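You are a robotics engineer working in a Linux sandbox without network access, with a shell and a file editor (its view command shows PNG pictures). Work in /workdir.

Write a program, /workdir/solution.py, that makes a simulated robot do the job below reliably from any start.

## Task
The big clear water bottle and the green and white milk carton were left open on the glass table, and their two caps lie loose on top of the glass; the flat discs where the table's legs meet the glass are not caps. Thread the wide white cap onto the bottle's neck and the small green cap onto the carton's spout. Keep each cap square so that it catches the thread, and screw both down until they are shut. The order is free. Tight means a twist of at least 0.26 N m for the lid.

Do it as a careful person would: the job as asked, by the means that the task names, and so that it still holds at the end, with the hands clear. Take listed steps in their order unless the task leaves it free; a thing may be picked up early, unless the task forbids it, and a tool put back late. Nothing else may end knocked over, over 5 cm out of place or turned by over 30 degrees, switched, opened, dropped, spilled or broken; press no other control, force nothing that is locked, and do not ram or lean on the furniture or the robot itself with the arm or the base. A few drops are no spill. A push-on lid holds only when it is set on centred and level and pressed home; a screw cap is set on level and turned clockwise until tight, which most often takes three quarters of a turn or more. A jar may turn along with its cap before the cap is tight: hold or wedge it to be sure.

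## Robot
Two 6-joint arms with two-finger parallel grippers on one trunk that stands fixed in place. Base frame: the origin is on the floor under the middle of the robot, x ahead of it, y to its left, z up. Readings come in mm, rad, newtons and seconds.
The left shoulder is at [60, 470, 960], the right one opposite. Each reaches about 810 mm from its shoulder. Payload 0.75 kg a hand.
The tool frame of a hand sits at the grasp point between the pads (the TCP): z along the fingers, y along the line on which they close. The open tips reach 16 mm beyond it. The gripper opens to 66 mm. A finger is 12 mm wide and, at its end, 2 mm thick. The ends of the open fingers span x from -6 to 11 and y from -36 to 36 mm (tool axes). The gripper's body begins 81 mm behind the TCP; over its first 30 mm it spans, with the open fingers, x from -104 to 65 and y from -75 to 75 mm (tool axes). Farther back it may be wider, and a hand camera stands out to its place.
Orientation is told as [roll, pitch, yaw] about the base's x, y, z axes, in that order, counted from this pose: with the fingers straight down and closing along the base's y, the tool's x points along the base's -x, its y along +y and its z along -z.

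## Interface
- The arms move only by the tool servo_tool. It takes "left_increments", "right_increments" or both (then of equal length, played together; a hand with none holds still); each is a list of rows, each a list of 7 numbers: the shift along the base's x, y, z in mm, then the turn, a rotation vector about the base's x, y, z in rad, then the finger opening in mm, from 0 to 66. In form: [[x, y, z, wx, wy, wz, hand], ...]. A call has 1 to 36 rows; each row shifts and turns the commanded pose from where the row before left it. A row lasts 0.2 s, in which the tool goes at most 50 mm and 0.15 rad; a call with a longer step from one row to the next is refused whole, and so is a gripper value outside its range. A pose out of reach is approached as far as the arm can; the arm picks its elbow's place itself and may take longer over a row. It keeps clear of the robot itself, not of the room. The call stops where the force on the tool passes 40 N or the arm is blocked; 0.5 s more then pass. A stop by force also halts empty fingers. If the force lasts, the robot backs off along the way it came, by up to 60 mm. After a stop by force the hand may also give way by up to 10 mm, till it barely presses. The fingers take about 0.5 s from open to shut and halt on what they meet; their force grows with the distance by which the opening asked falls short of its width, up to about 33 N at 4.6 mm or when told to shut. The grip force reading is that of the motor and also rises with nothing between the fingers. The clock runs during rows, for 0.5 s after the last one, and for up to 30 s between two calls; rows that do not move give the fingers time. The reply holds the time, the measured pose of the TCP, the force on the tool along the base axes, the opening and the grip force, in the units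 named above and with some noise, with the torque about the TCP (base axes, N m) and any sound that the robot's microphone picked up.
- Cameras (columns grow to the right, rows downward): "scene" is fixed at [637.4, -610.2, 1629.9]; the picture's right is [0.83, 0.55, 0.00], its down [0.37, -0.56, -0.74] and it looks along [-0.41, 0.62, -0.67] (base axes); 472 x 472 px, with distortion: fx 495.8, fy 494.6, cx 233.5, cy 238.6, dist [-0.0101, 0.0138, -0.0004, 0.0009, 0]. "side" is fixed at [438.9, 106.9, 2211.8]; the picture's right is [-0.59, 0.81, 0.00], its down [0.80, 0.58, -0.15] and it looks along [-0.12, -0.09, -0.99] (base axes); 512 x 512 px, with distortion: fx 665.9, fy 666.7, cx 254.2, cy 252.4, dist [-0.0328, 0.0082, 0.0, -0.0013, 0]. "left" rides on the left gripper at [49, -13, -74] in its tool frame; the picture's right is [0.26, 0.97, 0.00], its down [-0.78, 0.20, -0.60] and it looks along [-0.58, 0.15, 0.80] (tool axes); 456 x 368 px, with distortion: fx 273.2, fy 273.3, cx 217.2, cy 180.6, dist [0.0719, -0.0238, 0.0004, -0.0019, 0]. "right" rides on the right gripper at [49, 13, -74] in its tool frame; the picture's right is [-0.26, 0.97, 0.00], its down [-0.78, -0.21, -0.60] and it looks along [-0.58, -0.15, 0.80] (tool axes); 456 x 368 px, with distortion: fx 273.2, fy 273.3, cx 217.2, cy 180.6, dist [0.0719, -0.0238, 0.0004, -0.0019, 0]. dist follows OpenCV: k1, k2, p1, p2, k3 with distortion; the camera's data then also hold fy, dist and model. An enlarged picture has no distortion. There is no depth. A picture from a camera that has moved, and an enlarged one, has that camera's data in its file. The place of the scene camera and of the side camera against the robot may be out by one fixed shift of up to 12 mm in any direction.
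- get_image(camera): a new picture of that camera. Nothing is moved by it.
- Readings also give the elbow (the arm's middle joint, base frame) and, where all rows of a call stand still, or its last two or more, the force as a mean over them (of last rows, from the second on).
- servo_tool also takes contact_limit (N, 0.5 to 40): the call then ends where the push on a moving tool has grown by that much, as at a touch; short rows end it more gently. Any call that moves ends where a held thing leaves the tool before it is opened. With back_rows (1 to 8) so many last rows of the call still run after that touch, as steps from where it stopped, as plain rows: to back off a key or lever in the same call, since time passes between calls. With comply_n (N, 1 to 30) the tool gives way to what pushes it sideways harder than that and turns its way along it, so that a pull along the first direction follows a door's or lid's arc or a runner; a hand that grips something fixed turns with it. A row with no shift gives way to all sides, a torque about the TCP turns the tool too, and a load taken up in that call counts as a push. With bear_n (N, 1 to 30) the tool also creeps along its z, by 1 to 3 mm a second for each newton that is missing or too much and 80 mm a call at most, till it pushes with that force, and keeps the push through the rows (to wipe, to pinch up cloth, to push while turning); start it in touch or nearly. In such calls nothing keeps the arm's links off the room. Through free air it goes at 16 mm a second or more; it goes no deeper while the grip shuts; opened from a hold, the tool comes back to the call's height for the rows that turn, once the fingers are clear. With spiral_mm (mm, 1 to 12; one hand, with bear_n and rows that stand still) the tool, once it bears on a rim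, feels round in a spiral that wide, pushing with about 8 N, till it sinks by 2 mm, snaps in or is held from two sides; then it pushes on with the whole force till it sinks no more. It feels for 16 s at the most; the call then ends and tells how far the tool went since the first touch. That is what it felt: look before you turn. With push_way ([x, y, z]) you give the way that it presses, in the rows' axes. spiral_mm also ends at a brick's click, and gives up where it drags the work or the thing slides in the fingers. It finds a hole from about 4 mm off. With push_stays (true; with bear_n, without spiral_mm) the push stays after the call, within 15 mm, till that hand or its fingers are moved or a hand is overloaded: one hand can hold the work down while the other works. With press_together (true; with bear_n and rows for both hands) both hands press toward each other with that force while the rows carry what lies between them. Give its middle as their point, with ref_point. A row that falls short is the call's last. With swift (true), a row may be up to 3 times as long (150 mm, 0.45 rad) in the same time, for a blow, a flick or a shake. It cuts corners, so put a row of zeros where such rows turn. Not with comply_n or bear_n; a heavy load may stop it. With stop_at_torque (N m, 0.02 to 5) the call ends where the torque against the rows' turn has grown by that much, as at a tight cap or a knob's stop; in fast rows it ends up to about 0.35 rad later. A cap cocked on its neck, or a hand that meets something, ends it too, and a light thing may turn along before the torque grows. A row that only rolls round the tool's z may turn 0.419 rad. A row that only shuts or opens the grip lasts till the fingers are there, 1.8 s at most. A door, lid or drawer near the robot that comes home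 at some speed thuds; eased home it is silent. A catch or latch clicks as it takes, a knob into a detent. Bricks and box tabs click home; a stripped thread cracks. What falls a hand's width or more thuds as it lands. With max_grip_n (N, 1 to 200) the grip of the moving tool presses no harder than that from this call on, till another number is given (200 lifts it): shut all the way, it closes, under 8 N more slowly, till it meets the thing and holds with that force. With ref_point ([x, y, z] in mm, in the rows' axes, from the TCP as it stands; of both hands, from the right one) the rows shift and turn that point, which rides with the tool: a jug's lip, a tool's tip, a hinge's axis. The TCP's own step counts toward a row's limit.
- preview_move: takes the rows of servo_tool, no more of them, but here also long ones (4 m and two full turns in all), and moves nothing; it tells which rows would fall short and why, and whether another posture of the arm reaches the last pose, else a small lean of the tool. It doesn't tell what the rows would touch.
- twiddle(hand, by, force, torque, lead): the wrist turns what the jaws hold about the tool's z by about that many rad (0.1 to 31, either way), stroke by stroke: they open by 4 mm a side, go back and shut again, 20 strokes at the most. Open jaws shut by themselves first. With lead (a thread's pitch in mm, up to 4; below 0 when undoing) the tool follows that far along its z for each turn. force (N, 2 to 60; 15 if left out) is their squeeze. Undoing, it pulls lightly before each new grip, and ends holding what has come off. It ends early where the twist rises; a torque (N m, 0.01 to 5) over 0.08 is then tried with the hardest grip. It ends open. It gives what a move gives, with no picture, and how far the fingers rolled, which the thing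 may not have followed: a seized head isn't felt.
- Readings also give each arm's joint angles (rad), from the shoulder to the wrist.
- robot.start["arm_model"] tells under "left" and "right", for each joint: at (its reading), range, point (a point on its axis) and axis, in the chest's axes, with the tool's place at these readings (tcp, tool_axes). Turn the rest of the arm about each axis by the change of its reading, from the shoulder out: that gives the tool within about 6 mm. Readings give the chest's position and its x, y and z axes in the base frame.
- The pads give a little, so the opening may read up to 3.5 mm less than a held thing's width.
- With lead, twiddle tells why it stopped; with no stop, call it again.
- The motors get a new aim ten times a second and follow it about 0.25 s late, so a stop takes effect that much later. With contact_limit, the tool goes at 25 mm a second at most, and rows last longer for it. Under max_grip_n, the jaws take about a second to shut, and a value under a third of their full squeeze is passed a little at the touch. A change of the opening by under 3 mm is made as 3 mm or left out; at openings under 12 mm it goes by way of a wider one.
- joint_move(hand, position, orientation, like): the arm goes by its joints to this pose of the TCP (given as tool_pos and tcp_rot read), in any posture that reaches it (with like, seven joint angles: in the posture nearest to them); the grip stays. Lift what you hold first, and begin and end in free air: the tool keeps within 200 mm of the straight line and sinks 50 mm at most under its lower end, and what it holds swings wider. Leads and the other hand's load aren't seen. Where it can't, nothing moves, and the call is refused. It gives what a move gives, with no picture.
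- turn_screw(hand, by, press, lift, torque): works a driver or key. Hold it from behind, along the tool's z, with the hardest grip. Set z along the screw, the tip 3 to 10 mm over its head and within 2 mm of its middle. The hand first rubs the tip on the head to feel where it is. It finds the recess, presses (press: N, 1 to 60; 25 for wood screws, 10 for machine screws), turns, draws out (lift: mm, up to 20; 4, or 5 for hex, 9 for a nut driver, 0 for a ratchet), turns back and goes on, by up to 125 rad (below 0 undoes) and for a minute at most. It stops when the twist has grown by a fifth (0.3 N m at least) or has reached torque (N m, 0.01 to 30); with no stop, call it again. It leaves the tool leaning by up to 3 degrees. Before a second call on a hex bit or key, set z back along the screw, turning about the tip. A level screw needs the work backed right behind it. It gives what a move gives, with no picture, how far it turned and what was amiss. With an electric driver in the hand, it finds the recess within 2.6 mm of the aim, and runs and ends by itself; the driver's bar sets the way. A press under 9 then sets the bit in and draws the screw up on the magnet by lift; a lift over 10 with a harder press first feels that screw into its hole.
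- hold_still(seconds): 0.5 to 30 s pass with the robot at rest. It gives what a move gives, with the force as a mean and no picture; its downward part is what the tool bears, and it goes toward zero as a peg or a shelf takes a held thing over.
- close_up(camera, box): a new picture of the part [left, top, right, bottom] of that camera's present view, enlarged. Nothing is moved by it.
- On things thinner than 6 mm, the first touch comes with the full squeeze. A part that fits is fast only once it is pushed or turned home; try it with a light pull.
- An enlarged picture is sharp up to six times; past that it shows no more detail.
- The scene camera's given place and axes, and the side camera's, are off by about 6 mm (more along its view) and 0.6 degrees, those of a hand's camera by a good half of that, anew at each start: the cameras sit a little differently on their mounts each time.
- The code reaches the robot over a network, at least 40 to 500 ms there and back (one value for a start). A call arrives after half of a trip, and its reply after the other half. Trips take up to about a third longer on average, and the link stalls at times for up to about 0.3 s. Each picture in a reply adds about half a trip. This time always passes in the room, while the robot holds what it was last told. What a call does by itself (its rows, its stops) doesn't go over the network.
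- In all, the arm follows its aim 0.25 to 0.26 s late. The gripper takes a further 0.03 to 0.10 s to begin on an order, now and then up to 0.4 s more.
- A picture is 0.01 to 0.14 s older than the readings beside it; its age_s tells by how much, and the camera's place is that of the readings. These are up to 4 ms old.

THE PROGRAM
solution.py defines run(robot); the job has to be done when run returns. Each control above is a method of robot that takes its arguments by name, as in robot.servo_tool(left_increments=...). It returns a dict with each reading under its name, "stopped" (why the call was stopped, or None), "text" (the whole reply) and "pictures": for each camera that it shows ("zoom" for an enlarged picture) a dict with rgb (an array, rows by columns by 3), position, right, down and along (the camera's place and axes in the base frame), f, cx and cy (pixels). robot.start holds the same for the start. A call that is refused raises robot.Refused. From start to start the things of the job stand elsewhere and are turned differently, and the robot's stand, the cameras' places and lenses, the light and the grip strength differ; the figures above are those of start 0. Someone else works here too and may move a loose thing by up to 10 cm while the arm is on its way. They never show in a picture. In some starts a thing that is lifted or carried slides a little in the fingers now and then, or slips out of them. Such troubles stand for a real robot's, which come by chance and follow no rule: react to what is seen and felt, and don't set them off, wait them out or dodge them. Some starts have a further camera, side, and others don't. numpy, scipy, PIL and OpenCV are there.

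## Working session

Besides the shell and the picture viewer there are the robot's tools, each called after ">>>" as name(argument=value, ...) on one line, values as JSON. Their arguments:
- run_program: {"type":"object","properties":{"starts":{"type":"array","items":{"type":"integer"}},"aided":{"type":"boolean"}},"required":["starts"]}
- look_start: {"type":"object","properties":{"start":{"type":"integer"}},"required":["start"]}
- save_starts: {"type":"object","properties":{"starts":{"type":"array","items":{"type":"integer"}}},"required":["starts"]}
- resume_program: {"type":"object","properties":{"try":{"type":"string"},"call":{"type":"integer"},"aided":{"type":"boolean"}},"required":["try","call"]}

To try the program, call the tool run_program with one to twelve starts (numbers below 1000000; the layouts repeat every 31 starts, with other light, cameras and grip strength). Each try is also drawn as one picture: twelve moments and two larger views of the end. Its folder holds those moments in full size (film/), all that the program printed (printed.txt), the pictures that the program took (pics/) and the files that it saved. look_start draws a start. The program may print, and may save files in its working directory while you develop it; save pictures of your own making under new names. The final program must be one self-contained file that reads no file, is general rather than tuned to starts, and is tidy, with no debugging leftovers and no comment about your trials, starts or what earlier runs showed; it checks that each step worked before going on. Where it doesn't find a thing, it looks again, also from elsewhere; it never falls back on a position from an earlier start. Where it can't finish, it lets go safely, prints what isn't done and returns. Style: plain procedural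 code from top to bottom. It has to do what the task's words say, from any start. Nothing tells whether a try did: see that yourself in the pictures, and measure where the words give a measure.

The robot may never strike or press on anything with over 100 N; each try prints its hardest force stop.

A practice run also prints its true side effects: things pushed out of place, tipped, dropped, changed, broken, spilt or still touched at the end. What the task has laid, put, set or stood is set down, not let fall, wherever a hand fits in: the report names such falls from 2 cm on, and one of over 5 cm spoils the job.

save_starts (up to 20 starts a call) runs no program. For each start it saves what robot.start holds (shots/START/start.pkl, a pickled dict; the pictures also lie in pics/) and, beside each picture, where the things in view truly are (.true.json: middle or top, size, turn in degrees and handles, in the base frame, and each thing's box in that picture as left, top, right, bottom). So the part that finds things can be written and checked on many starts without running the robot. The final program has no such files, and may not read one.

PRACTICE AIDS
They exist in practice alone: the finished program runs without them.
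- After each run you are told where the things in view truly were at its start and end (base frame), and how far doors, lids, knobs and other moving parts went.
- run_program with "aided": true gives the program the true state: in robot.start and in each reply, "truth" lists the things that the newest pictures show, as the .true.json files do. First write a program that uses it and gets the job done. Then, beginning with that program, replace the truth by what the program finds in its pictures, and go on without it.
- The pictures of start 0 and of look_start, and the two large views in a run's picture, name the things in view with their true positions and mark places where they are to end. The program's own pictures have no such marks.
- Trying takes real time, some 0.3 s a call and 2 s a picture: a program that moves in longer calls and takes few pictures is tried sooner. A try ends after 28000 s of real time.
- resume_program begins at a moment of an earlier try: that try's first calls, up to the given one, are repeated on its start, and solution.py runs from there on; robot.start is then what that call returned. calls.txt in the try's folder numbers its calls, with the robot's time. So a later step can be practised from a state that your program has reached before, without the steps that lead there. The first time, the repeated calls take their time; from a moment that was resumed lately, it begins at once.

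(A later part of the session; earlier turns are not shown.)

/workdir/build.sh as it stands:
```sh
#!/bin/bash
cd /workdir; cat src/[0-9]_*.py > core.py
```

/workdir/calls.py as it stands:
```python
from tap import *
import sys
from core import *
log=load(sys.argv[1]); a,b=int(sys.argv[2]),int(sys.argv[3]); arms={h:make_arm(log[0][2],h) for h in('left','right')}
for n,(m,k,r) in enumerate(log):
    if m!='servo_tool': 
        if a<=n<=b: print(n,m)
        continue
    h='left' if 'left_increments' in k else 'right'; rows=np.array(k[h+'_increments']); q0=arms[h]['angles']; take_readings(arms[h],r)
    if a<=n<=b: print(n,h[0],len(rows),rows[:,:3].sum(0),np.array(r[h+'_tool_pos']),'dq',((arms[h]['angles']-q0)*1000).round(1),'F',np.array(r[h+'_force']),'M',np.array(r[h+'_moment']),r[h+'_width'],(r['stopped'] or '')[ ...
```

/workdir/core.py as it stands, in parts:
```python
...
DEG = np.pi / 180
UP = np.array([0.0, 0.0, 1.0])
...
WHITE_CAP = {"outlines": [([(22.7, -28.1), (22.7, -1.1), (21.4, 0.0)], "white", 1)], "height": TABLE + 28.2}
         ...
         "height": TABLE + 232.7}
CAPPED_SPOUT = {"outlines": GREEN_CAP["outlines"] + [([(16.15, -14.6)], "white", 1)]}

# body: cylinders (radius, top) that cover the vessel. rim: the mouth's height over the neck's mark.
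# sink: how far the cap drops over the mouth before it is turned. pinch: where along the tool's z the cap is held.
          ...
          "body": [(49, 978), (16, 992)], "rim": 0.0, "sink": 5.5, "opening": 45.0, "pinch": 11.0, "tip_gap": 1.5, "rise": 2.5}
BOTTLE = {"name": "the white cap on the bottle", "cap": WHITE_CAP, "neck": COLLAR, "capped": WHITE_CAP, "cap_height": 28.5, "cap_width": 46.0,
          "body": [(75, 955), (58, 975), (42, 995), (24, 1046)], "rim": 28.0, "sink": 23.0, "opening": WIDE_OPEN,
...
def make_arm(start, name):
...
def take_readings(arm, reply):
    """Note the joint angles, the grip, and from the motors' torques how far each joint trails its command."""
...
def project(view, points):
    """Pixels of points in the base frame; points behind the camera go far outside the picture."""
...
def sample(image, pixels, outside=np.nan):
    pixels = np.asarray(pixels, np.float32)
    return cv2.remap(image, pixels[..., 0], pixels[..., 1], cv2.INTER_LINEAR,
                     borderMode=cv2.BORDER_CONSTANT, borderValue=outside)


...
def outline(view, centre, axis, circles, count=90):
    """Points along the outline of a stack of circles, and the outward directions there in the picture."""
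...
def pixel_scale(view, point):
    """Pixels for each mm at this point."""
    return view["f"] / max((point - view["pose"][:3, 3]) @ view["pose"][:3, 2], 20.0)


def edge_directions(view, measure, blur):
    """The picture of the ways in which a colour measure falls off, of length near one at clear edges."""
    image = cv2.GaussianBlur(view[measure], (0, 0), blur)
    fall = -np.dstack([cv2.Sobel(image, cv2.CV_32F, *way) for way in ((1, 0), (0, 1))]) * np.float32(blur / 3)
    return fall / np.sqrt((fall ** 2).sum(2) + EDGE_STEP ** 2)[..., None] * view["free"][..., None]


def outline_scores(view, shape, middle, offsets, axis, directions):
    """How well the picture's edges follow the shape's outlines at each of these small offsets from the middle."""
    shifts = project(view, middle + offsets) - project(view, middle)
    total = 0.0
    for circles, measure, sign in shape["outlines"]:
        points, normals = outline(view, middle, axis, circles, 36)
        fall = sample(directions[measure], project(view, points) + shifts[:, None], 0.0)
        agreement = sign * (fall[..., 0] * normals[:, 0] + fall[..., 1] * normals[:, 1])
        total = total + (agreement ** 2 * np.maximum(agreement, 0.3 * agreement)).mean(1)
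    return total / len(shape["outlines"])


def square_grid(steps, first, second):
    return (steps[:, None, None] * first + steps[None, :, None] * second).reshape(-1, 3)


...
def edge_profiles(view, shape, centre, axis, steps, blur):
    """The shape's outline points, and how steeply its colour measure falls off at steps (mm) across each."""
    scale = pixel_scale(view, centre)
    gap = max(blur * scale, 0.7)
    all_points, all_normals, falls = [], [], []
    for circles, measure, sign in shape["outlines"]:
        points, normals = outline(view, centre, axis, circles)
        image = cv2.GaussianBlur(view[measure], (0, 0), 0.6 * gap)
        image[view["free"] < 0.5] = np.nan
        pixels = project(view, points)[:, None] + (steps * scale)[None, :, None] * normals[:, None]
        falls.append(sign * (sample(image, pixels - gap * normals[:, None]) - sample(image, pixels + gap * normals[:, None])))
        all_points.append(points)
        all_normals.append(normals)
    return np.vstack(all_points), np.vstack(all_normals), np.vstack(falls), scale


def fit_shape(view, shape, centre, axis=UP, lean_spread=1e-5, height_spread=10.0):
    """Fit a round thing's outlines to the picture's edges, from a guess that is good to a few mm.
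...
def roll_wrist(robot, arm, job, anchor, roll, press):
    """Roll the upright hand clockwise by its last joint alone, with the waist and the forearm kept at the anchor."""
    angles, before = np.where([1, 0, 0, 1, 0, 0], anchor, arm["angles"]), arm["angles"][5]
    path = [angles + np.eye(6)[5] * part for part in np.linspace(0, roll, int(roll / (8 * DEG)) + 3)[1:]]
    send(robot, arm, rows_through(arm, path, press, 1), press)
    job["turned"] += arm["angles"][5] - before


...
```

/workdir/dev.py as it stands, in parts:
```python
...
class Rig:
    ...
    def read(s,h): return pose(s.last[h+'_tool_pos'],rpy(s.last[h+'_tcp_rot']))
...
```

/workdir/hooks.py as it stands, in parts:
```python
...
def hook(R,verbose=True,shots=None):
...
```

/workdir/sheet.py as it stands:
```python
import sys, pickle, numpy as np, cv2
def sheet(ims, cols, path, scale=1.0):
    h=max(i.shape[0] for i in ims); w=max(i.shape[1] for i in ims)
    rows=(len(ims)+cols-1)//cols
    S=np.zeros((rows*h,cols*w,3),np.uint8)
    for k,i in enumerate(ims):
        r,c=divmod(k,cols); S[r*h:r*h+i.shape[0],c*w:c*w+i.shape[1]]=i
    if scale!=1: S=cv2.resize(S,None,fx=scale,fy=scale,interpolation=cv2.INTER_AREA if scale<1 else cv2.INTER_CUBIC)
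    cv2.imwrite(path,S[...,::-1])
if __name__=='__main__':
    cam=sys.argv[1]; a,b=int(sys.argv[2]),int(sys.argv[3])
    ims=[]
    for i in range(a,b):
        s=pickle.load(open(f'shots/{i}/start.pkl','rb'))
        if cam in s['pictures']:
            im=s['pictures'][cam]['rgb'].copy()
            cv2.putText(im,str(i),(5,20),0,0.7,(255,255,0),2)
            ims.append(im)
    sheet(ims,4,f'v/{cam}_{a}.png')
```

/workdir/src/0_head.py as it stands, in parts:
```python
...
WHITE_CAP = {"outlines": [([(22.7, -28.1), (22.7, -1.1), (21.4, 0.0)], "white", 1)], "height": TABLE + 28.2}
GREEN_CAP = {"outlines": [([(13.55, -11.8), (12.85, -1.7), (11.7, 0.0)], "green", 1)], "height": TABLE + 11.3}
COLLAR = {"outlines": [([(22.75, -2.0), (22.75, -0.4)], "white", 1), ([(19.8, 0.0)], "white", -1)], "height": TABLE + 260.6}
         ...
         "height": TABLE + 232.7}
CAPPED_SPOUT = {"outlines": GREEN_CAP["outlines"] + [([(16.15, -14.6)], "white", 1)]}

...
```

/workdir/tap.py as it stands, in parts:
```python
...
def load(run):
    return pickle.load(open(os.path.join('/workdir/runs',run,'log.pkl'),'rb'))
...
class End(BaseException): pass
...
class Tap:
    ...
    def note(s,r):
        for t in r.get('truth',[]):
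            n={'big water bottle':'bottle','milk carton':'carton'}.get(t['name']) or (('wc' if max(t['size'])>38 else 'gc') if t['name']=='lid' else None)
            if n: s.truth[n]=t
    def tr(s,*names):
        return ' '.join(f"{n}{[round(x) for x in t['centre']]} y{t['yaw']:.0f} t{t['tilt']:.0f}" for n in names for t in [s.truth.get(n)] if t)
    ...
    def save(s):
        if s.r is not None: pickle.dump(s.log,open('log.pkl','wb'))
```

View /workdir/runs/033_start0/fits.png

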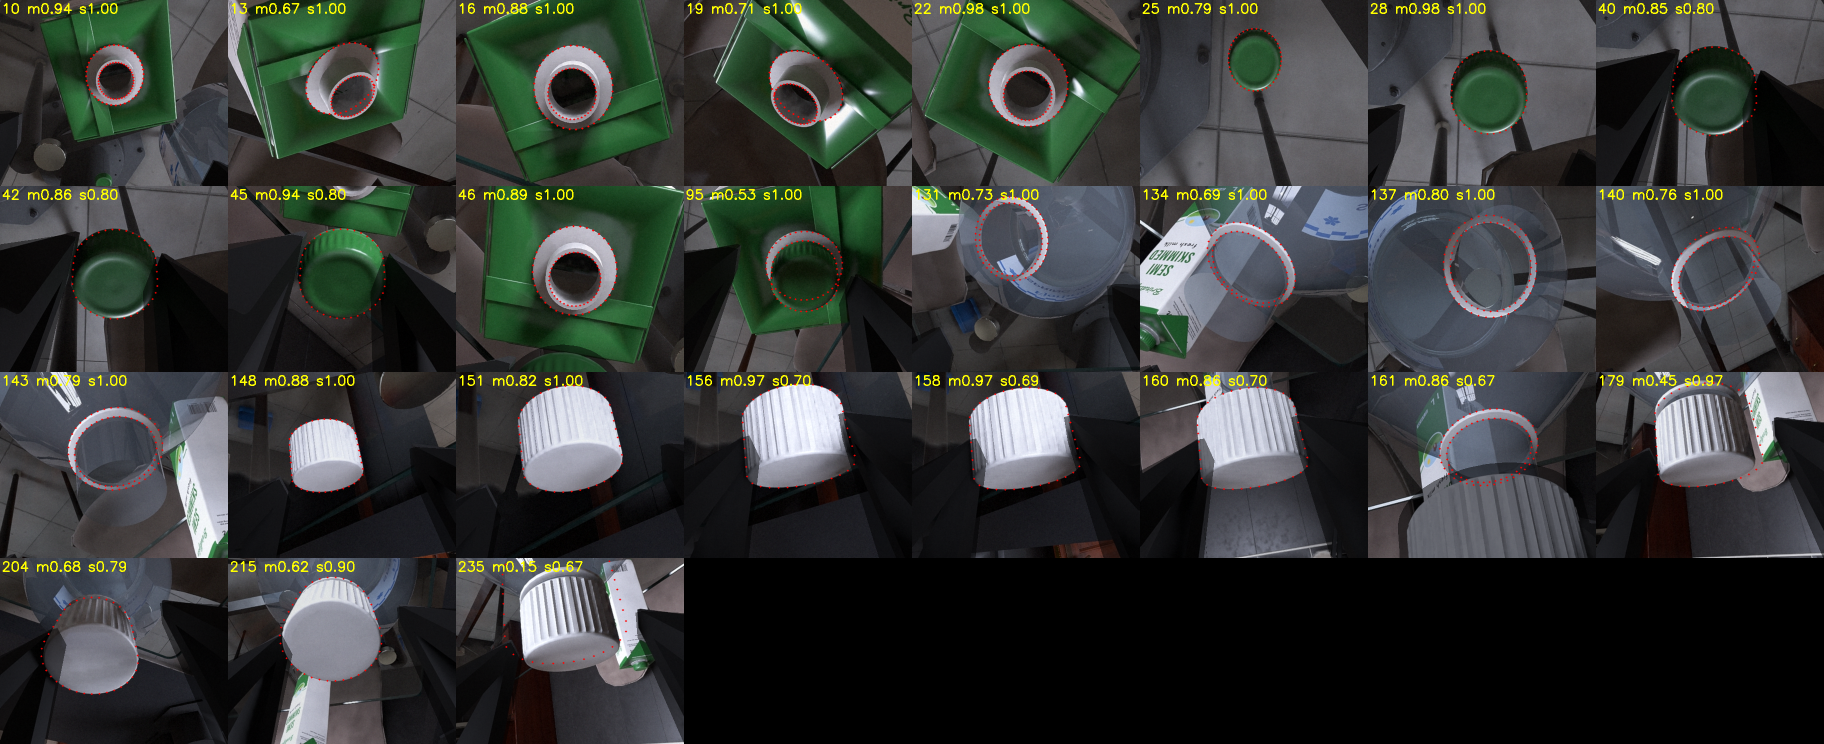

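```bash
cd /workdir && python - <<'E'
from tap import *
log=load('033_start0')
print([k for k in log[235][2].keys()]); print(log[235][2]['text'][:600])
E
python calls.py 033_start0 176 207 | cut -c1-220
cp core.py core33.py
cat > solution.py <<'E'
import sys; sys.path.insert(0,'/workdir')
from tap import *
import core as C
from core import *
from hooks import hook
def run(robot):
    R=Tap(robot,'033_start0',225); shots=[]
    say,wrap=hook(R,False,shots)
    w=C.wring
    def wring(robot,arm,job,top,press):
        r=w(robot,arm,job,top,press)
        if job['cap'] is WHITE_CAP:
            a=arm['angles']
            for k in range(9): C.roll_wrist(robot,arm,job,a,4*DEG,press)
            C.roll_wrist(robot,arm,job,a,0,2)
            raise End()
        return r
    C.wring=wring
    try: C.run(R)
    except End: pass
    finally: R.save()
E
```

```text
['stopped', 'text', '1.43 times; it has an f, cx and cy of its own', 'truth', 'pictures']
1.43 times; it has an f, cx and cy of its own
176 r 2 [ 2.81 -2.77 12.03] [ 431.5   -1.5 1037. ] dq [ 0.9  2.8 -5.7 -1.7  6.6 -1.5] F [-11.7 -21.9  -8.3] M [ 0.25 -0.4   0.16] 43.5  
177 r 3 [0. 0. 0.] [ 431.1   -1.2 1036.7] dq [ 0.3  0.7 -0.9  2.1  0.8  1.2] F [-0.2 -1.2  3. ] M [-0.22  0.1  -0.06] 65.6  
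178 r 10 [-0.53 -4.79 28.7 ] [ 430.3   -1.9 1045.3] dq [-140.7 -153.7  241.8  462.  -302.8 -896.8] F [ 7.4 11.2 -0.7] M [-0.05 -0.06 -0.01] 65.6  
179 close_up
180 r 2 [-3.3  -4.26 -4.76] [ 427.5   -6.8 1041.5] dq [ -3.5 -20.8  45.1   7.9 -22.4  -1. ] F [15.4 20.   5.7] M [-0.38  0.11  0.08] 65.6  
181 r 2 [-1.73  1.6   0.09] [ 428.1   -7.3 1042. ] dq [ 0.9 -2.5  3.7 -8.2 -5.2  1.5] F [ 6.   4.2 -3.7] M [ 0.15 -0.05  0.  ] 65.6  
182 r 2 [-0.49  0.38  0.  ] [ 427.2   -6.9 1042.5] dq [ 2.  -1.1 -0.  -1.5  1.   2.6] F [ 5.7  5.7 -3.2] M [ 0.23 -0.1   0.02] 65.6  
183 r 2 [-1.51  0.63 -3.93] [ 426.8   -6.2 1042.9] dq [ 1.   0.5 -1.7  1.   0.1  1. ] F [14.  15.6  5.3] M [-0.31  0.23  0.02] 65.6  
184 r 2 [ 0.08  0.07 -1.11] [ 425.8   -5.4 1041.8] dq [ 3.  -1.2  6.3 -2.8 -7.3  4.7] F [13.7 16.3  5.5] M [-0.31  0.27  0.05] 65.6  
185 r 2 [ 2.21 -1.74  0.03] [ 425.3   -5.8 1040.3] dq [-1.  -1.   5.9  4.6 -2.8 -3.7] F [13.  18.1  5.7] M [-0.34  0.19  0.02] 65.6  
186 r 2 [ 1.94 -0.54  0.6 ] [ 426.3   -6.4 1040. ] dq [-3.   0.7  0.   4.1 -0.5 -4.2] F [ 8.  11.6  1.1] M [-0.13 -0.02 -0.03] 65.6  
187 r 2 [-0.66  2.21  4.73] [ 427.7   -7.1 1040.5] dq [  0.3  -1.3   1.7 -10.8  -4.6   6. ] F [ 0.3 -1.2 -7. ] M [0.07 0.03 0.01] 65.6  
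188 r 2 [-1.52  1.07  0.91] [ 427.2   -6.3 1042.3] dq [ 0.1 -0.9 -3.3  5.2  1.2 -0.7] F [ 7.4  7.6 -1.8] M [-0.33  0.08  0.08] 65.6  
189 r 3 [0. 0. 0.] [ 427.1   -6.6 1042.7] dq [ 0.3 -1.2  0.6 -1.7  0.5  2.9] F [ 3.1  3.3 -0.2] M [ 0.2  -0.24 -0.06] 44.6  
190 r 5 [ 0.19 -2.03 21.54] [ 425.6   -7.1 1049.3] dq [  1.3  -0.  -25.5  -0.3  34.5   0.6] F [ -4.7  -8.6 -19.2] M [ 0.28 -0.06  0.03] 44.6  
191 r 13 [-69.15 -84.14 -24.39] [ 359.3  -90.5 1045.2] dq [  -4.5 -370.2  538.4   16.4 -174.1  -12.9] F [14.4 14.9  0.5] M [-0.3   0.29  0.04] 44.6  
192 r 2 [-1.27  1.33  5.24] [ 356.2  -90.7 1044.9] dq [  9.6  -1.6  -1.6 -17.3  13.8  18.3] F [  3.8   3.5 -12.2] M [ 0.43 -0.22 -0.01] 44.6  
193 r 2 [-0.07  1.24 -1.96] [ 354.9  -91.5 1044.6] dq [ 1.6 -0.8 -1.2 -2.   9.9  2.2] F [ -3.3  -6.5 -14.9] M [ 0.26 -0.09  0.  ] 44.6  
194 r 2 [-0.05 -0.03  1.05] [ 354.4  -91.7 1044.5] dq [ 1.3  0.4 -1.7 -2.7  5.2  4.8] F [ -2.6  -6.1 -15.1] M [ 0.24 -0.04  0.03] 44.6  
195 r 2 [ 2.23 -1.02  1.31] [ 353.9  -91.7 1044.7] dq [ 0.9  0.8 -3.2 -0.6  6.4 -0.2] F [ -7.9  -8.5 -17.7] M [ 0.15 -0.13 -0.04] 44.6  
196 r 2 [ 1.23 -0.21 -0.01] [ 354.7  -92.  1045.3] dq [-2.5 -0.4 -0.8  2.8 -0.7 -4.9] F [ -6.7  -5.7 -13.6] M [-0.26  0.33 -0.03] 44.6  
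197 r 2 [0.47 0.57 0.95] [ 354.9  -91.6 1046.5] dq [ 0.3 -1.1 -1.2 -0.3 -1.8  0.4] F [ -4.3  -6.7 -12.1] M [-0.36  0.5  -0.03] 44.6  
198 r 2 [0.26 0.45 0.49] [ 356.   -91.  1047.5] dq [-2.6  1.8 -4.4  5.4 -0.4 -5.2] F [ -6.9  -7.7 -13.7] M [-0.53  0.38  0.04] 44.6  
199 r 2 [-1.43  0.64 -2.19] [ 357.   -90.3 1048.3] dq [ 1.6 -0.8  1.7 -7.4 -9.9  5.3] F [ 5.5  4.9 -4.5] M [-0.43  0.52  0.03] 44.6  
200 r 8 [ -0.06   1.7  -36.72] [ 360.6  -85.9 1043.4] dq [  0.4   8.4  17.4  -0.4 -53.8  -0.1] F [ 8.4 10.2 15.5] M [-0.43  0.15  0.03] 44.6  
201 r 2 [2.57 2.5  7.24] [ 360.5  -86.  1043.4] dq [ 0.   0.4 -1.3 -0.1  2.9  0.1] F [-4.1 -5.9 -0.7] M [ 0.38 -0.38  0.03] 44.6  
202 r 3 [0. 0. 0.] [ 360.1  -85.8 1043.5] dq [ 0.2 -0.4  0.2  2.5  0.1 -0.1] F [-3.3 -4.2 -3.5] M [ 0.21 -0.27 -0.01] 65.9  
203 r 31 [-3.3   0.33  8.56] [ 356.   -81.5 1030.4] dq [    4.5   386.4  -641.      8.    851.2 -2902.9] F [13.9 19.6  6.1] M [-0.15  0.28 -0.05] 65.9  
204 close_up
205 r 2 [-4.51 11.77 -7.49] [ 351.1  -75.1 1038.7] dq [ 16.6  41.8 -96.1  -1.5  86.5  27.1] F [-14.  -20.4 -10.4] M [ 0.37 -0.14  0.03] 65.9  
206 r 2 [-0.86  2.91  1.42] [ 350.6  -72.1 1039.3] dq [  5.    6.2 -12.1  -1.4   1.6  12.9] F [-11.8 -15.7  -7. ] M [-0.1  -0.09 -0.02] 65.9  
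207 r 3 [0. 0. 0.] [ 349.1  -70.1 1039.1] dq [ 3.5  0.5  0.1  3.3 -3.5 -0.2] F [1.  3.8 5.3] M [-0.68 -0.03 -0.03] 44.0  
```

>>> resume_program(try="033_start0", call=225, aided=true)

```text
start 0: the program ran to its end; ended at 357 s after 10 calls; force stops 0; side effects: water jug was pushed out of place; water jug/cap is still touched; picture: runs/034_start0/film.png
truly, at the start (base frame, mm): big water bottle middle [430.0, 0.0, 894.0], turned -90.0 degrees; milk carton middle [476.0, 197.0, 866.0], turned 40.0 degrees; lid middle [290.0, 100.0, 755.0], turned -90.0 degrees
truly, at the end (base frame, mm): big water bottle middle [362.0, -71.0, 894.0], turned -87.0 degrees; milk carton middle [484.0, 206.0, 866.0], turned 40.0 degrees; lid middle [362.0, -71.0, 1028.0], turned -45.0 degrees; lid middle [484.0, 206.0, 981.0], turned -135.0 degrees
y42 t0 bottle[361, -73, 894] y-75 t0
[220|328]   press 20.0 [ 359.7  -76.2 1042.5] [-7.  -9.3 19. ] t6 0.10 rel 214 turned 224 wc[361, -73, 1028] y22 t0 bottle[361, -73, 894] y-75 t0
[221|330]   press 20.0 [ 359.6  -75.9 1042.2] [-0.5  0.5 24.8] t6 0.11 rel 234 turned 244 wc[361, -73, 1028] y2 t0 bottle[361, -73, 894] y-75 t0
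[222|331]   press 20.0 [ 359.7  -75.7 1042.1] [-14.5 -17.7  10.6] t6 0.10 rel 240 turned 264 wc[361, -73, 1028] y-4 t0 bottle[361, -73, 894] y-75 t0
[223|332]   press 20.0 [ 359.8  -75.6 1041.9] [-10.2 -12.7  16.8] t6 0.22 rel 247 turned 271 wc[361, -73, 1028] y-11 t0 bottle[361, -73, 894] y-75 t0
[224|333]   press 20.0 [ 359.8  -75.7 1041.8] [-13.1 -15.5  12.5] t6 0.33 rel 253 turned 278 wc[361, -73, 1028] y-17 t0 bottle[361, -73, 894] y-75 t0
[225|334]   press 20.0 [ 359.8  -75.5 1041.7] [-3.6 -3.6 22. ] t6 0.42 rel 259 turned 284 wc[361, -73, 1028] y-23 t0 bottle[361, -73, 894] y-75 t0
[225|334] WRING 0.42 rel 259 turned 290 wc[361, -73, 1028] y-23 t0 bottle[361, -73, 894] y-75 t0
[226|346]   press 20.0 [ 360.3  -74.9 1041.8] [ 7.5 10.4 33.5] t6 0.51 rel 260 turned 290 wc[361, -72, 1028] y-25 t0 bottle[361, -73, 894] y-76 t0
[227|347]   press 20.0 [ 360.1  -74.6 1041.9] [-6.9 -7.  15.4] t6 0.49 rel 261 turned 293 wc[361, -72, 1028] y-27 t0 bottle[361, -72, 894] y-77 t0
[228|349]   press 20.0 [ 360.1  -74.4 1041.8] [-15.7 -16.6  11.7] t6 0.57 rel 264 turned 295 wc[361, -72, 1028] y-30 t0 bottle[361, -72, 894] y-77 t0
[229|350]   press 20.0 [ 360.2  -74.5 1041.5] [ 0.3  0.4 27.8] t6 0.60 rel 266 turned 298 wc[361, -72, 1027] y-32 t0 bottle[361, -72, 894] y-77 t0
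[230|351]   press 20.0 [ 360.5  -74.  1041.6] [ 3.4  7.3 27.7] t6 0.58 rel 267 turned 300 wc[361, -71, 1027] y-35 t0 bottle[361, -71, 894] y-79 t0
[231|352]   press 20.0 [ 361.1  -73.1 1041.6] [-11.8 -12.2  13.4] t6 0.54 rel 268 turned 303 wc[362, -70, 1027] y-38 t0 bottle[362, -70, 894] y-81 t0
[232|353]   press 20.0 [ 361.1  -73.  1041.5] [ 2.1  4.5 27. ] t6 0.60 rel 270 turned 306 wc[362, -70, 1027] y-40 t0 bottle[362, -70, 894] y-81 t0
[233|354]   press 20.0 [ 361.4  -73.1 1041.5] [-12.9 -14.4  12.9] t6 0.56 rel 270 turned 308 wc[362, -70, 1027] y-43 t0 bottle[362, -70, 894] y-84 t0
[234|356]   press 20.0 [ 361.3  -73.2 1041.5] [-11.1 -14.4  13.6] t6 0.65 rel 270 turned 311 wc[362, -70, 1027] y-45 t0 bottle[362, -70, 894] y-86 t0
[235|357]   press 2 [ 361.6  -73.7 1041.9] [-7.4 -8.6 -0.4] t6 0.09 rel 269 turned 313 wc[362, -71, 1028] y-45 t0 bottle[362, -71, 894] y-87 t0
```

```bash
cd /workdir && cat > seq.py <<'E'
from tap import *
import sys
from core import *
log=load(sys.argv[1]); a,b=int(sys.argv[2]),int(sys.argv[3]); names=sys.argv[4:]
R=Tap(None,sys.argv[1]); arms={h:make_arm(log[0][2],h) for h in('left','right')}
for n,(m,k,r) in enumerate(log):
    R.note(r)
    if m!='servo_tool': continue
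    h='left' if 'left_increments' in k else 'right'; rows=np.array(k[h+'_increments']); q0=arms[h]['angles']; take_readings(arms[h],r)
    if a<=n<=b: print(n,h[0],len(rows),np.array(r[h+'_tool_pos']),np.array(r[h+'_tcp_rot'])/DEG,'dq',((arms[h]['angles']-q0)*1000).round(0),R.tr(*names))
E
python seq.py 033_start0 188 207 wc bottle;  python seq.py 033_start0 109 119 gc carton
```

```text
188 r 2 [ 427.2   -6.3 1042.3] [  2.12 -36.38  50.31] dq [ 0. -1. -3.  5.  1. -1.] wc[435, 0, 1030] y141 t0 bottle[435, 0, 894] y-86 t0
189 r 3 [ 427.1   -6.6 1042.7] [  2.12 -36.38  50.19] dq [ 0. -1.  1. -2.  1.  3.] wc[432, 1, 1030] y141 t0 bottle[433, 1, 894] y-86 t0
190 r 5 [ 425.6   -7.1 1049.3] [  2.12 -35.87  50.31] dq [  1.  -0. -26.  -0.  35.   1.] wc[431, 1, 1037] y141 t1 bottle[431, 0, 901] y-86 t0
191 r 13 [ 359.3  -90.5 1045.2] [  2.69 -36.21  49.79] dq [  -5. -370.  538.   16. -174.  -13.] wc[364, -83, 1033] y141 t5 bottle[371, -75, 898] y-86 t5
192 r 2 [ 356.2  -90.7 1044.9] [  2.23 -35.58  49.96] dq [ 10.  -2.  -2. -17.  14.  18.] wc[362, -84, 1033] y141 t4 bottle[368, -77, 897] y-86 t4
193 r 2 [ 354.9  -91.5 1044.6] [  2.18 -35.12  50.02] dq [ 2. -1. -1. -2. 10.  2.] wc[360, -85, 1032] y141 t4 bottle[366, -79, 897] y-86 t3
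194 r 2 [ 354.4  -91.7 1044.5] [  2.18 -34.89  49.9 ] dq [ 1.  0. -2. -3.  5.  5.] wc[360, -85, 1032] y141 t3 bottle[365, -79, 897] y-87 t3
195 r 2 [ 353.9  -91.7 1044.7] [  2.12 -34.66  50.02] dq [ 1.  1. -3. -1.  6. -0.] wc[360, -85, 1032] y141 t3 bottle[365, -80, 897] y-87 t3
196 r 2 [ 354.7  -92.  1045.3] [  2.12 -34.78  50.08] dq [-3. -0. -1.  3. -1. -5.] wc[360, -85, 1033] y141 t3 bottle[365, -80, 897] y-87 t3
197 r 2 [ 354.9  -91.6 1046.5] [  2.12 -35.01  50.08] dq [ 0. -1. -1. -0. -2.  0.] wc[361, -84, 1034] y141 t3 bottle[366, -79, 899] y-87 t3
198 r 2 [ 356.   -91.  1047.5] [  2.29 -35.18  50.02] dq [-3.  2. -4.  5. -0. -5.] wc[361, -84, 1035] y141 t3 bottle[367, -78, 900] y-86 t3
199 r 2 [ 357.   -90.3 1048.3] [  2.01 -35.7   50.08] dq [  2.  -1.   2.  -7. -10.   5.] wc[363, -83, 1036] y141 t4 bottle[369, -77, 901] y-86 t4
200 r 8 [ 360.6  -85.9 1043.4] [  2.01 -37.3   50.02] dq [  0.   8.  17.  -0. -54.  -0.] wc[366, -78, 1031] y141 t2 bottle[370, -75, 896] y-86 t2
201 r 2 [ 360.5  -86.  1043.4] [  2.01 -37.18  50.02] dq [ 0.  0. -1. -0.  3.  0.] wc[366, -78, 1031] y141 t2 bottle[370, -75, 896] y-86 t2
202 r 3 [ 360.1  -85.8 1043.5] [  2.18 -37.18  49.9 ] dq [ 0. -0.  0.  2.  0. -0.] wc[374, -72, 1030] y141 t0 bottle[374, -72, 894] y-86 t0
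203 r 31 [ 356.   -81.5 1030.4] [  -2.92    2.41 -141.81] dq [    5.   386.  -641.     8.   851. -2903.] wc[351, -75, 1031] y-175 t2 bottle[351, -70, 896] y-59 t2
205 r 2 [ 351.1  -75.1 1038.7] [  -2.41    0.57 -142.21] dq [ 17.  42. -96.  -2.  87.  27.] wc[351, -65, 1030] y-173 t0 bottle[351, -65, 894] y-59 t0
206 r 2 [ 350.6  -72.1 1039.3] [  -2.41    0.8  -142.67] dq [  5.   6. -12.  -1.   2.  13.] wc[351, -65, 1030] y-173 t0 bottle[351, -65, 894] y-59 t0
207 r 3 [ 349.1  -70.1 1039.1] [  -2.64    0.92 -142.44] dq [ 4.  0.  0.  3. -4. -0.] wc[353, -69, 1031] y-173 t1 bottle[352, -67, 895] y-59 t1
109 l 3 [482.4 191.7 993.3] [  3.78   3.32 -77.41] dq [  2.   2.  -3.  -6.   1. 114.] gc[480, 197, 981] y-174 t0 carton[480, 197, 866] y2 t0
110 l 5 [ 478.2  191.  1004.1] [  5.44   2.92 -77.58] dq [-13. -34.  22.  17. -12.  -9.] gc[478, 196, 991] y-174 t1 carton[480, 196, 876] y1 t1
111 l 2 [478.6 192.2 997.2] [  5.5    3.38 -77.69] dq [  0.   2.  20.   6. -17.   0.] gc[478, 198, 984] y-174 t1 carton[480, 198, 869] y1 t1
112 l 10 [481.5 192.8 994.5] [  5.5    0.29 -38.39] dq [  10.   27.  -37.  -15.   30. -676.] gc[480, 198, 982] y-135 t2 carton[481, 201, 867] y40 t1
113 l 2 [481.2 192.1 994.5] [  5.61   0.4  -38.5 ] dq [-2.  2. -4.  2.  3.  0.] gc[480, 197, 982] y-135 t2 carton[480, 201, 867] y40 t2
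114 l 2 [477.5 192.7 994.8] [  6.02   0.69 -38.62] dq [ -6. -11.  18.   7.  -2.  -4.] gc[476, 198, 982] y-135 t2 carton[479, 201, 867] y40 t2
115 l 2 [478.4 193.5 995.9] [  5.79   0.52 -38.62] dq [ 4. -1. -2. -4. -0.  4.] gc[477, 199, 983] y-135 t2 carton[480, 202, 869] y40 t2
116 l 2 [479.3 194.8 996.8] [  5.9    0.52 -38.62] dq [ 2. -0. -3.  2.  2.  3.] gc[478, 200, 984] y-135 t2 carton[481, 202, 869] y40 t2
117 l 6 [481.2 195.  994.4] [  6.13   0.4  -38.5 ] dq [ 1.  4.  1.  4. -7. -2.] gc[480, 200, 982] y-135 t2 carton[481, 203, 867] y40 t2
118 l 3 [482.2 193.9 994.8] [  5.9   -0.23 -38.73] dq [  1.  -3.   4.  -5. -12.   4.] gc[481, 199, 982] y-136 t2 carton[482, 202, 867] y40 t2
119 l 3 [482.2 193.2 994.8] [  5.84  -0.34 -38.79] dq [-1.  0. -0. -1. -2.  0.] gc[484, 206, 981] y-135 t0 carton[484, 206, 866] y40 t0
```

```bash
cd /workdir && cat > grab.py <<'E'
"""usage: grab.py RUN CORE -> pickles all fit inputs of that run (replayed with that core file)"""
import sys, importlib
from tap import *
C=importlib.import_module(sys.argv[2]); R=Tap(None,sys.argv[1]); out={}
f0=C.search_near
def f(view,shape,guess,span,*a,**k):
    name=[n for n in ('WHITE_CAP','GREEN_CAP','COLLAR','SPOUT','CAPPED_SPOUT','CAPPED_BOTTLE') if getattr(C,n,None) is shape][0]
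    out[R.n]=dict(view=view,shape=name,guess=guess,span=span,a=a,truth=dict(R.truth)); return f0(view,shape,guess,span,*a,**k)
C.search_near=f
try: C.run(R)
except BaseException as e: print(repr(e))
pickle.dump(out,open(f'v/fits_{sys.argv[1]}.pkl','wb')); print({n:o['shape'] for n,o in out.items()})
E
python grab.py 033_start0 core33; python - <<'E'
import pickle
from sheet import sheet
o=pickle.load(open('v/fits_033_start0.pkl','rb'))
sheet([o[n]['view']['rgb'] for n in (179,204,215,235)],4,'t.png')
E
```

```text
the green cap on the carton 0.42339781197244103
Trouble('the cap is not on the neck')
{10: 'SPOUT', 13: 'SPOUT', 16: 'SPOUT', 19: 'SPOUT', 22: 'SPOUT', 25: 'GREEN_CAP', 28: 'GREEN_CAP', 40: 'GREEN_CAP', 42: 'GREEN_CAP', 45: 'GREEN_CAP', 46: 'SPOUT', 95: 'CAPPED_SPOUT', 131: 'COLLAR', 134: 'COLLAR', 137: 'COLLAR', 140: 'COLLAR', 143: 'COLLAR', 148: 'WHITE_CAP', 151: 'WHITE_CAP', 156: 'WHITE_CAP', 158: 'WHITE_CAP', 160: 'WHITE_CAP', 161: 'COLLAR', 179: 'WHITE_CAP', 204: 'WHITE_CAP', 215: 'WHITE_CAP', 235: 'WHITE_CAP'}
```

View /workdir/t.png

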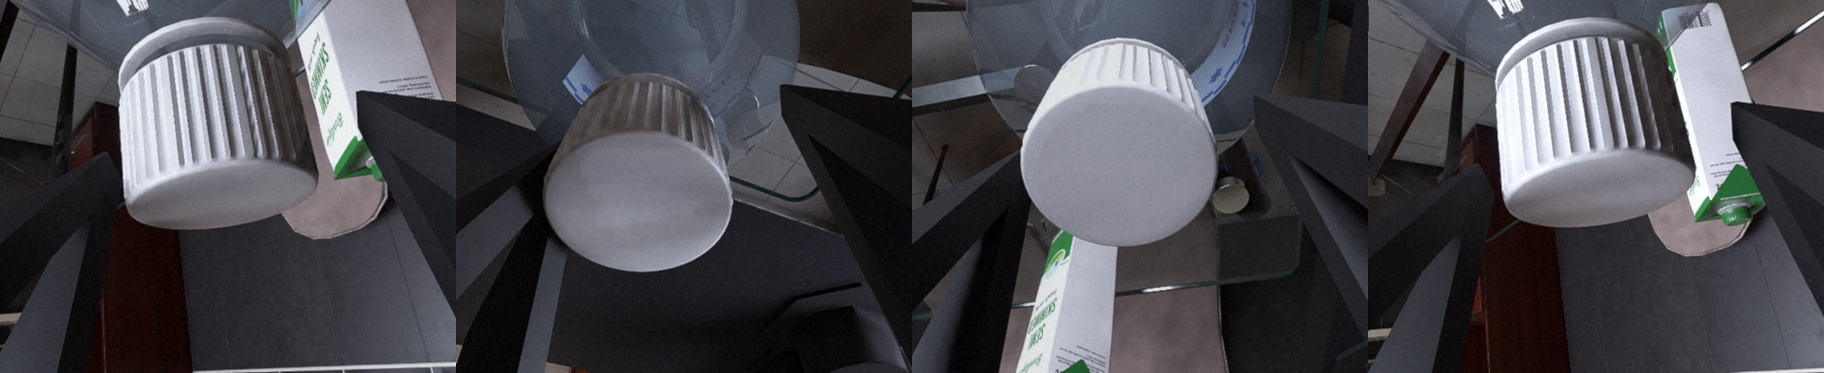

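```bash
cd /workdir && cat > ed.py <<'E'
def sub(p,a,b):
    p='/workdir/src/'+[f for f in __import__('os').listdir('/workdir/src') if f.startswith(str(p))][0]
    s=open(p).read(); assert s.count(a)>=1,(p,a); open(p,'w').write(s.replace(a,b))
def func(p,name,new):
    import re
    p='/workdir/src/'+[f for f in __import__('os').listdir('/workdir/src') if f.startswith(str(p))][0]
    s=open(p).read(); m=re.search(r'^def '+name+r'\(.*?(?=^\n\n(def |# -)|\Z)',s,re.S|re.M); assert m,(p,name)
    open(p,'w').write(s[:m.start()]+(new.strip('\n')+'\n' if new.strip() else '')+s[m.end()+(0 if new.strip() else 2):])
E
python - <<'E'
from ed import *
sub(0,'''[([(16.15, -14.6)], "white", 1)]}
''','''[([(16.15, -14.6)], "white", 1)]}
CAPPED_BOTTLE = {"outlines": WHITE_CAP["outlines"], "reversed": 0.6}
''')
sub(0,'"capped": WHITE_CAP','"capped": CAPPED_BOTTLE')
sub(2,'''        total = total + (agreement ** 2 * np.maximum(agreement, 0.3 * agreement)).mean(1)''','''        total = total + (agreement ** 2 * np.maximum(agreement, -shape.get("reversed", -0.3) * agreement)).mean(1)''')
sub(2,'''        falls.append(sign * (sample(image, pixels - gap * normals[:, None]) - sample(image, pixels + gap * normals[:, None])))''','''        fall = sign * (sample(image, pixels - gap * normals[:, None]) - sample(image, pixels + gap * normals[:, None]))
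        falls.append(np.maximum(fall, -shape.get("reversed", 0.0) * fall))''')
func(2,'search_near','''
def search_near(view, shape, guess, span, rise, axis=UP):
    """Where the shape best matches the picture, within `span` mm of the guess and `rise` mm of its height."""
    blur = max(0.6 * pixel_scale(view, guess), 0.8)
    directions = {measure: edge_directions(view, measure, blur) for _, measure, _ in shape["outlines"]}
    ray = (guess - view["pose"][:3, 3]) / np.linalg.norm(guess - view["pose"][:3, 3])
    offsets = square_grid(np.arange(-span, span + 0.1, 0.7), *view["pose"][:3, :2].T)
    middles = guess + np.linspace(-span, span, 11)[:, None] * ray
    scores = np.array([outline_scores(view, shape, middle, offsets, axis, directions) for middle in middles])
    places = middles[:, None] + offsets
    scores[np.abs(places[..., 2] - guess[2]) > rise] = -np.inf
    return places[np.unravel_index(scores.argmax(), scores.shape)]
''')
E
./build.sh; cat > t_cap2.py <<'E'
from tap import *
from core import *
from sheet import sheet
o=pickle.load(open('v/fits_033_start0.pkl','rb')); ims=[]; rng=np.random.default_rng(0)
for rev in (None,0.3,0.6,1.0):
  for n in (179,204,215,235):
    v=o[n]['view']; g0=o[n]['guess']; sh=dict(WHITE_CAP)
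    if rev: sh['reversed']=rev
    res=[]
    for k in range(5):
        g=g0+(np.r_[rng.normal(size=2)*3,0] if k else 0)
        c=search_near(v,sh,g,15,2.0); r=fit_shape(v,sh,c,height_spread=1.5); res.append(np.r_[r['centre']-g0,r['match']])
        if k==0:
            im=v['rgb'].copy()
            for circles,_,_ in sh['outlines']:
                for p in project(v,outline(v,r['centre'],r['axis'],circles,40)[0]): cv2.circle(im,tuple((p*16).astype(int)),25,(255,0,0),-1,cv2.LINE_AA,4)
            ims.append(im)
    print(rev,n,np.mean(res,0),np.std(res,0))
sheet(ims[:4]+ims[8:12],4,'t.png')
E
python t_cap2.py
```

```text
None 179 [ 2.66 -0.82 -0.86  0.68] [0.03 0.01 0.02 0.01]
None 204 [-9.48  9.91 -0.23  0.69] [0.08 0.04 0.07 0.02]
None 215 [ 4.07 -4.29 -2.16  0.67] [0.01 0.02 0.04 0.01]
None 235 [-6.09 -2.85  1.16  0.51] [0.1  0.05 0.08 0.01]
0.3 179 [ 2.66 -0.83 -0.86  0.66] [0.02 0.01 0.01 0.01]
0.3 204 [-9.08 10.12  0.11  0.68] [0.82 0.43 0.7  0.04]
0.3 215 [ 4.06 -4.31 -2.06  0.66] [0.01 0.05 0.09 0.02]
0.3 235 [-0.75  0.44 -0.57  0.64] [2.67 1.63 0.84 0.07]
0.6 179 [ 1.87 -0.46 -0.7   0.67] [0.01 0.01 0.01 0.01]
0.6 204 [-9.19 10.05  0.02  0.69] [0.15 0.06 0.12 0.01]
0.6 215 [ 4.07 -4.29 -2.03  0.72] [0.02 0.04 0.07 0.01]
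0.6 235 [ 0.59  1.25 -0.99  0.68] [0.02 0.02 0.02 0.01]
1.0 179 [ 1.89 -0.46 -0.71  0.75] [0.01 0.01 0.01 0.01]
1.0 204 [-8.9  10.18  0.23  0.7 ] [0.04 0.02 0.04 0.01]
1.0 215 [ 4.08 -4.24 -2.09  0.79] [0.01 0.02 0.04 0.01]
1.0 235 [-0.2   0.69 -0.75  0.72] [1.59 1.12 0.5  0.01]
```

View /workdir/t.png

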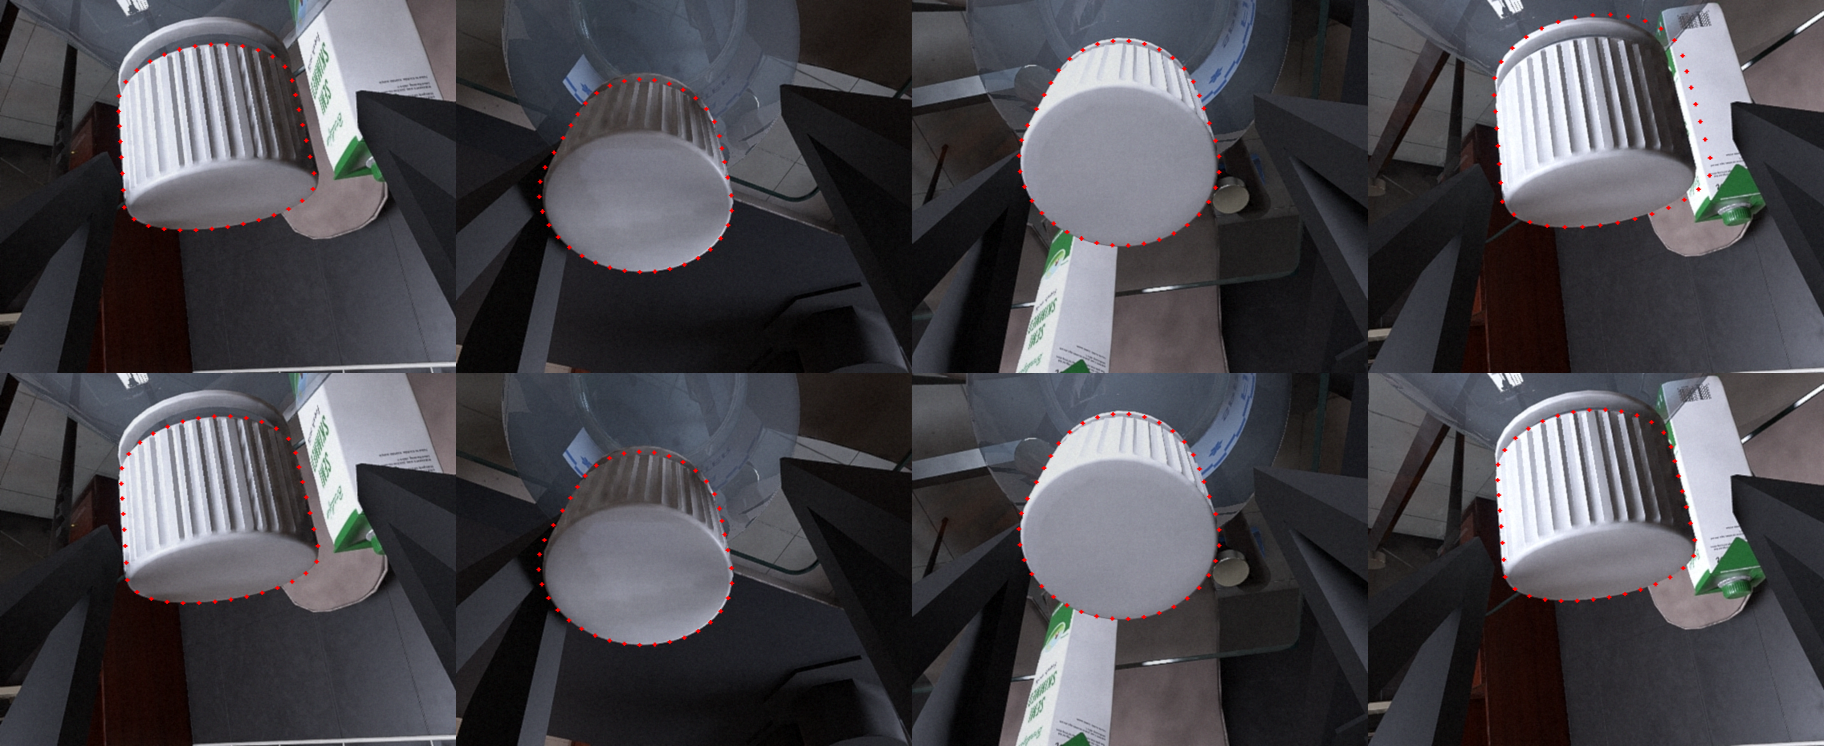

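```bash
cd /workdir && cat > t_cap2.py <<'E'
from tap import *
from core import *
from sheet import sheet
o=pickle.load(open('v/fits_033_start0.pkl','rb')); ims=[]; rng=np.random.default_rng(0)
W=WHITE_CAP['outlines']
for name,outl in (('collar',W+[([(22.75,-34.0),(22.7,-1.1),(21.4,0)],"white",1)]),('collar+top',W+[([(22.75,-34.0),(22.7,-1.1),(21.4,0)],"white",1),([(22.3,-0.8)],"white",1)])):
  for n in (179,204,215,235):
    v=o[n]['view']; g0=o[n]['guess']; sh={'outlines':outl,'reversed':0.6}
    res=[]
    for k in range(8):
        g=g0+(np.r_[rng.normal(size=2)*3,rng.normal()] if k else 0)
        c=search_near(v,sh,g,15,2.5); r=fit_shape(v,sh,c,height_spread=1.5); res.append(np.r_[r['centre']-g0,r['match']])
        if k==0:
            im=v['rgb'].copy()
            for circles,_,_ in sh['outlines']:
                for p in project(v,outline(v,r['centre'],r['axis'],circles,40)[0]): cv2.circle(im,tuple((p*16).astype(int)),25,(255,0,0),-1,cv2.LINE_AA,4)
            ims.append(im)
    print(name,n,np.mean(res,0),np.std(res,0))
sheet(ims,4,'t.png')
E
python t_cap2.py
```

```text
collar 179 [ 1.07 -1.62 -0.44  0.73] [0.01 0.01 0.01 0.01]
collar 204 [-9.61  9.89 -0.29  0.75] [0.03 0.01 0.02 0.01]
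collar 215 [ 4.47 -3.57 -2.68  0.8 ] [0.01 0.02 0.03 0.01]
collar 235 [ 0.55  1.2  -0.96  0.6 ] [0.02 0.01 0.01 0.01]
collar+top 179 [ 1.48 -1.15 -0.17  0.58] [0.03 0.04 0.01 0.03]
collar+top 204 [-9.53  9.9  -0.21  0.69] [0.02 0.01 0.02 0.01]
collar+top 215 [ 4.44 -3.62 -2.59  0.7 ] [0.01 0.02 0.02 0.01]
collar+top 235 [ 0.47  0.96 -0.66  0.58] [0.03 0.02 0.02 0.02]
```

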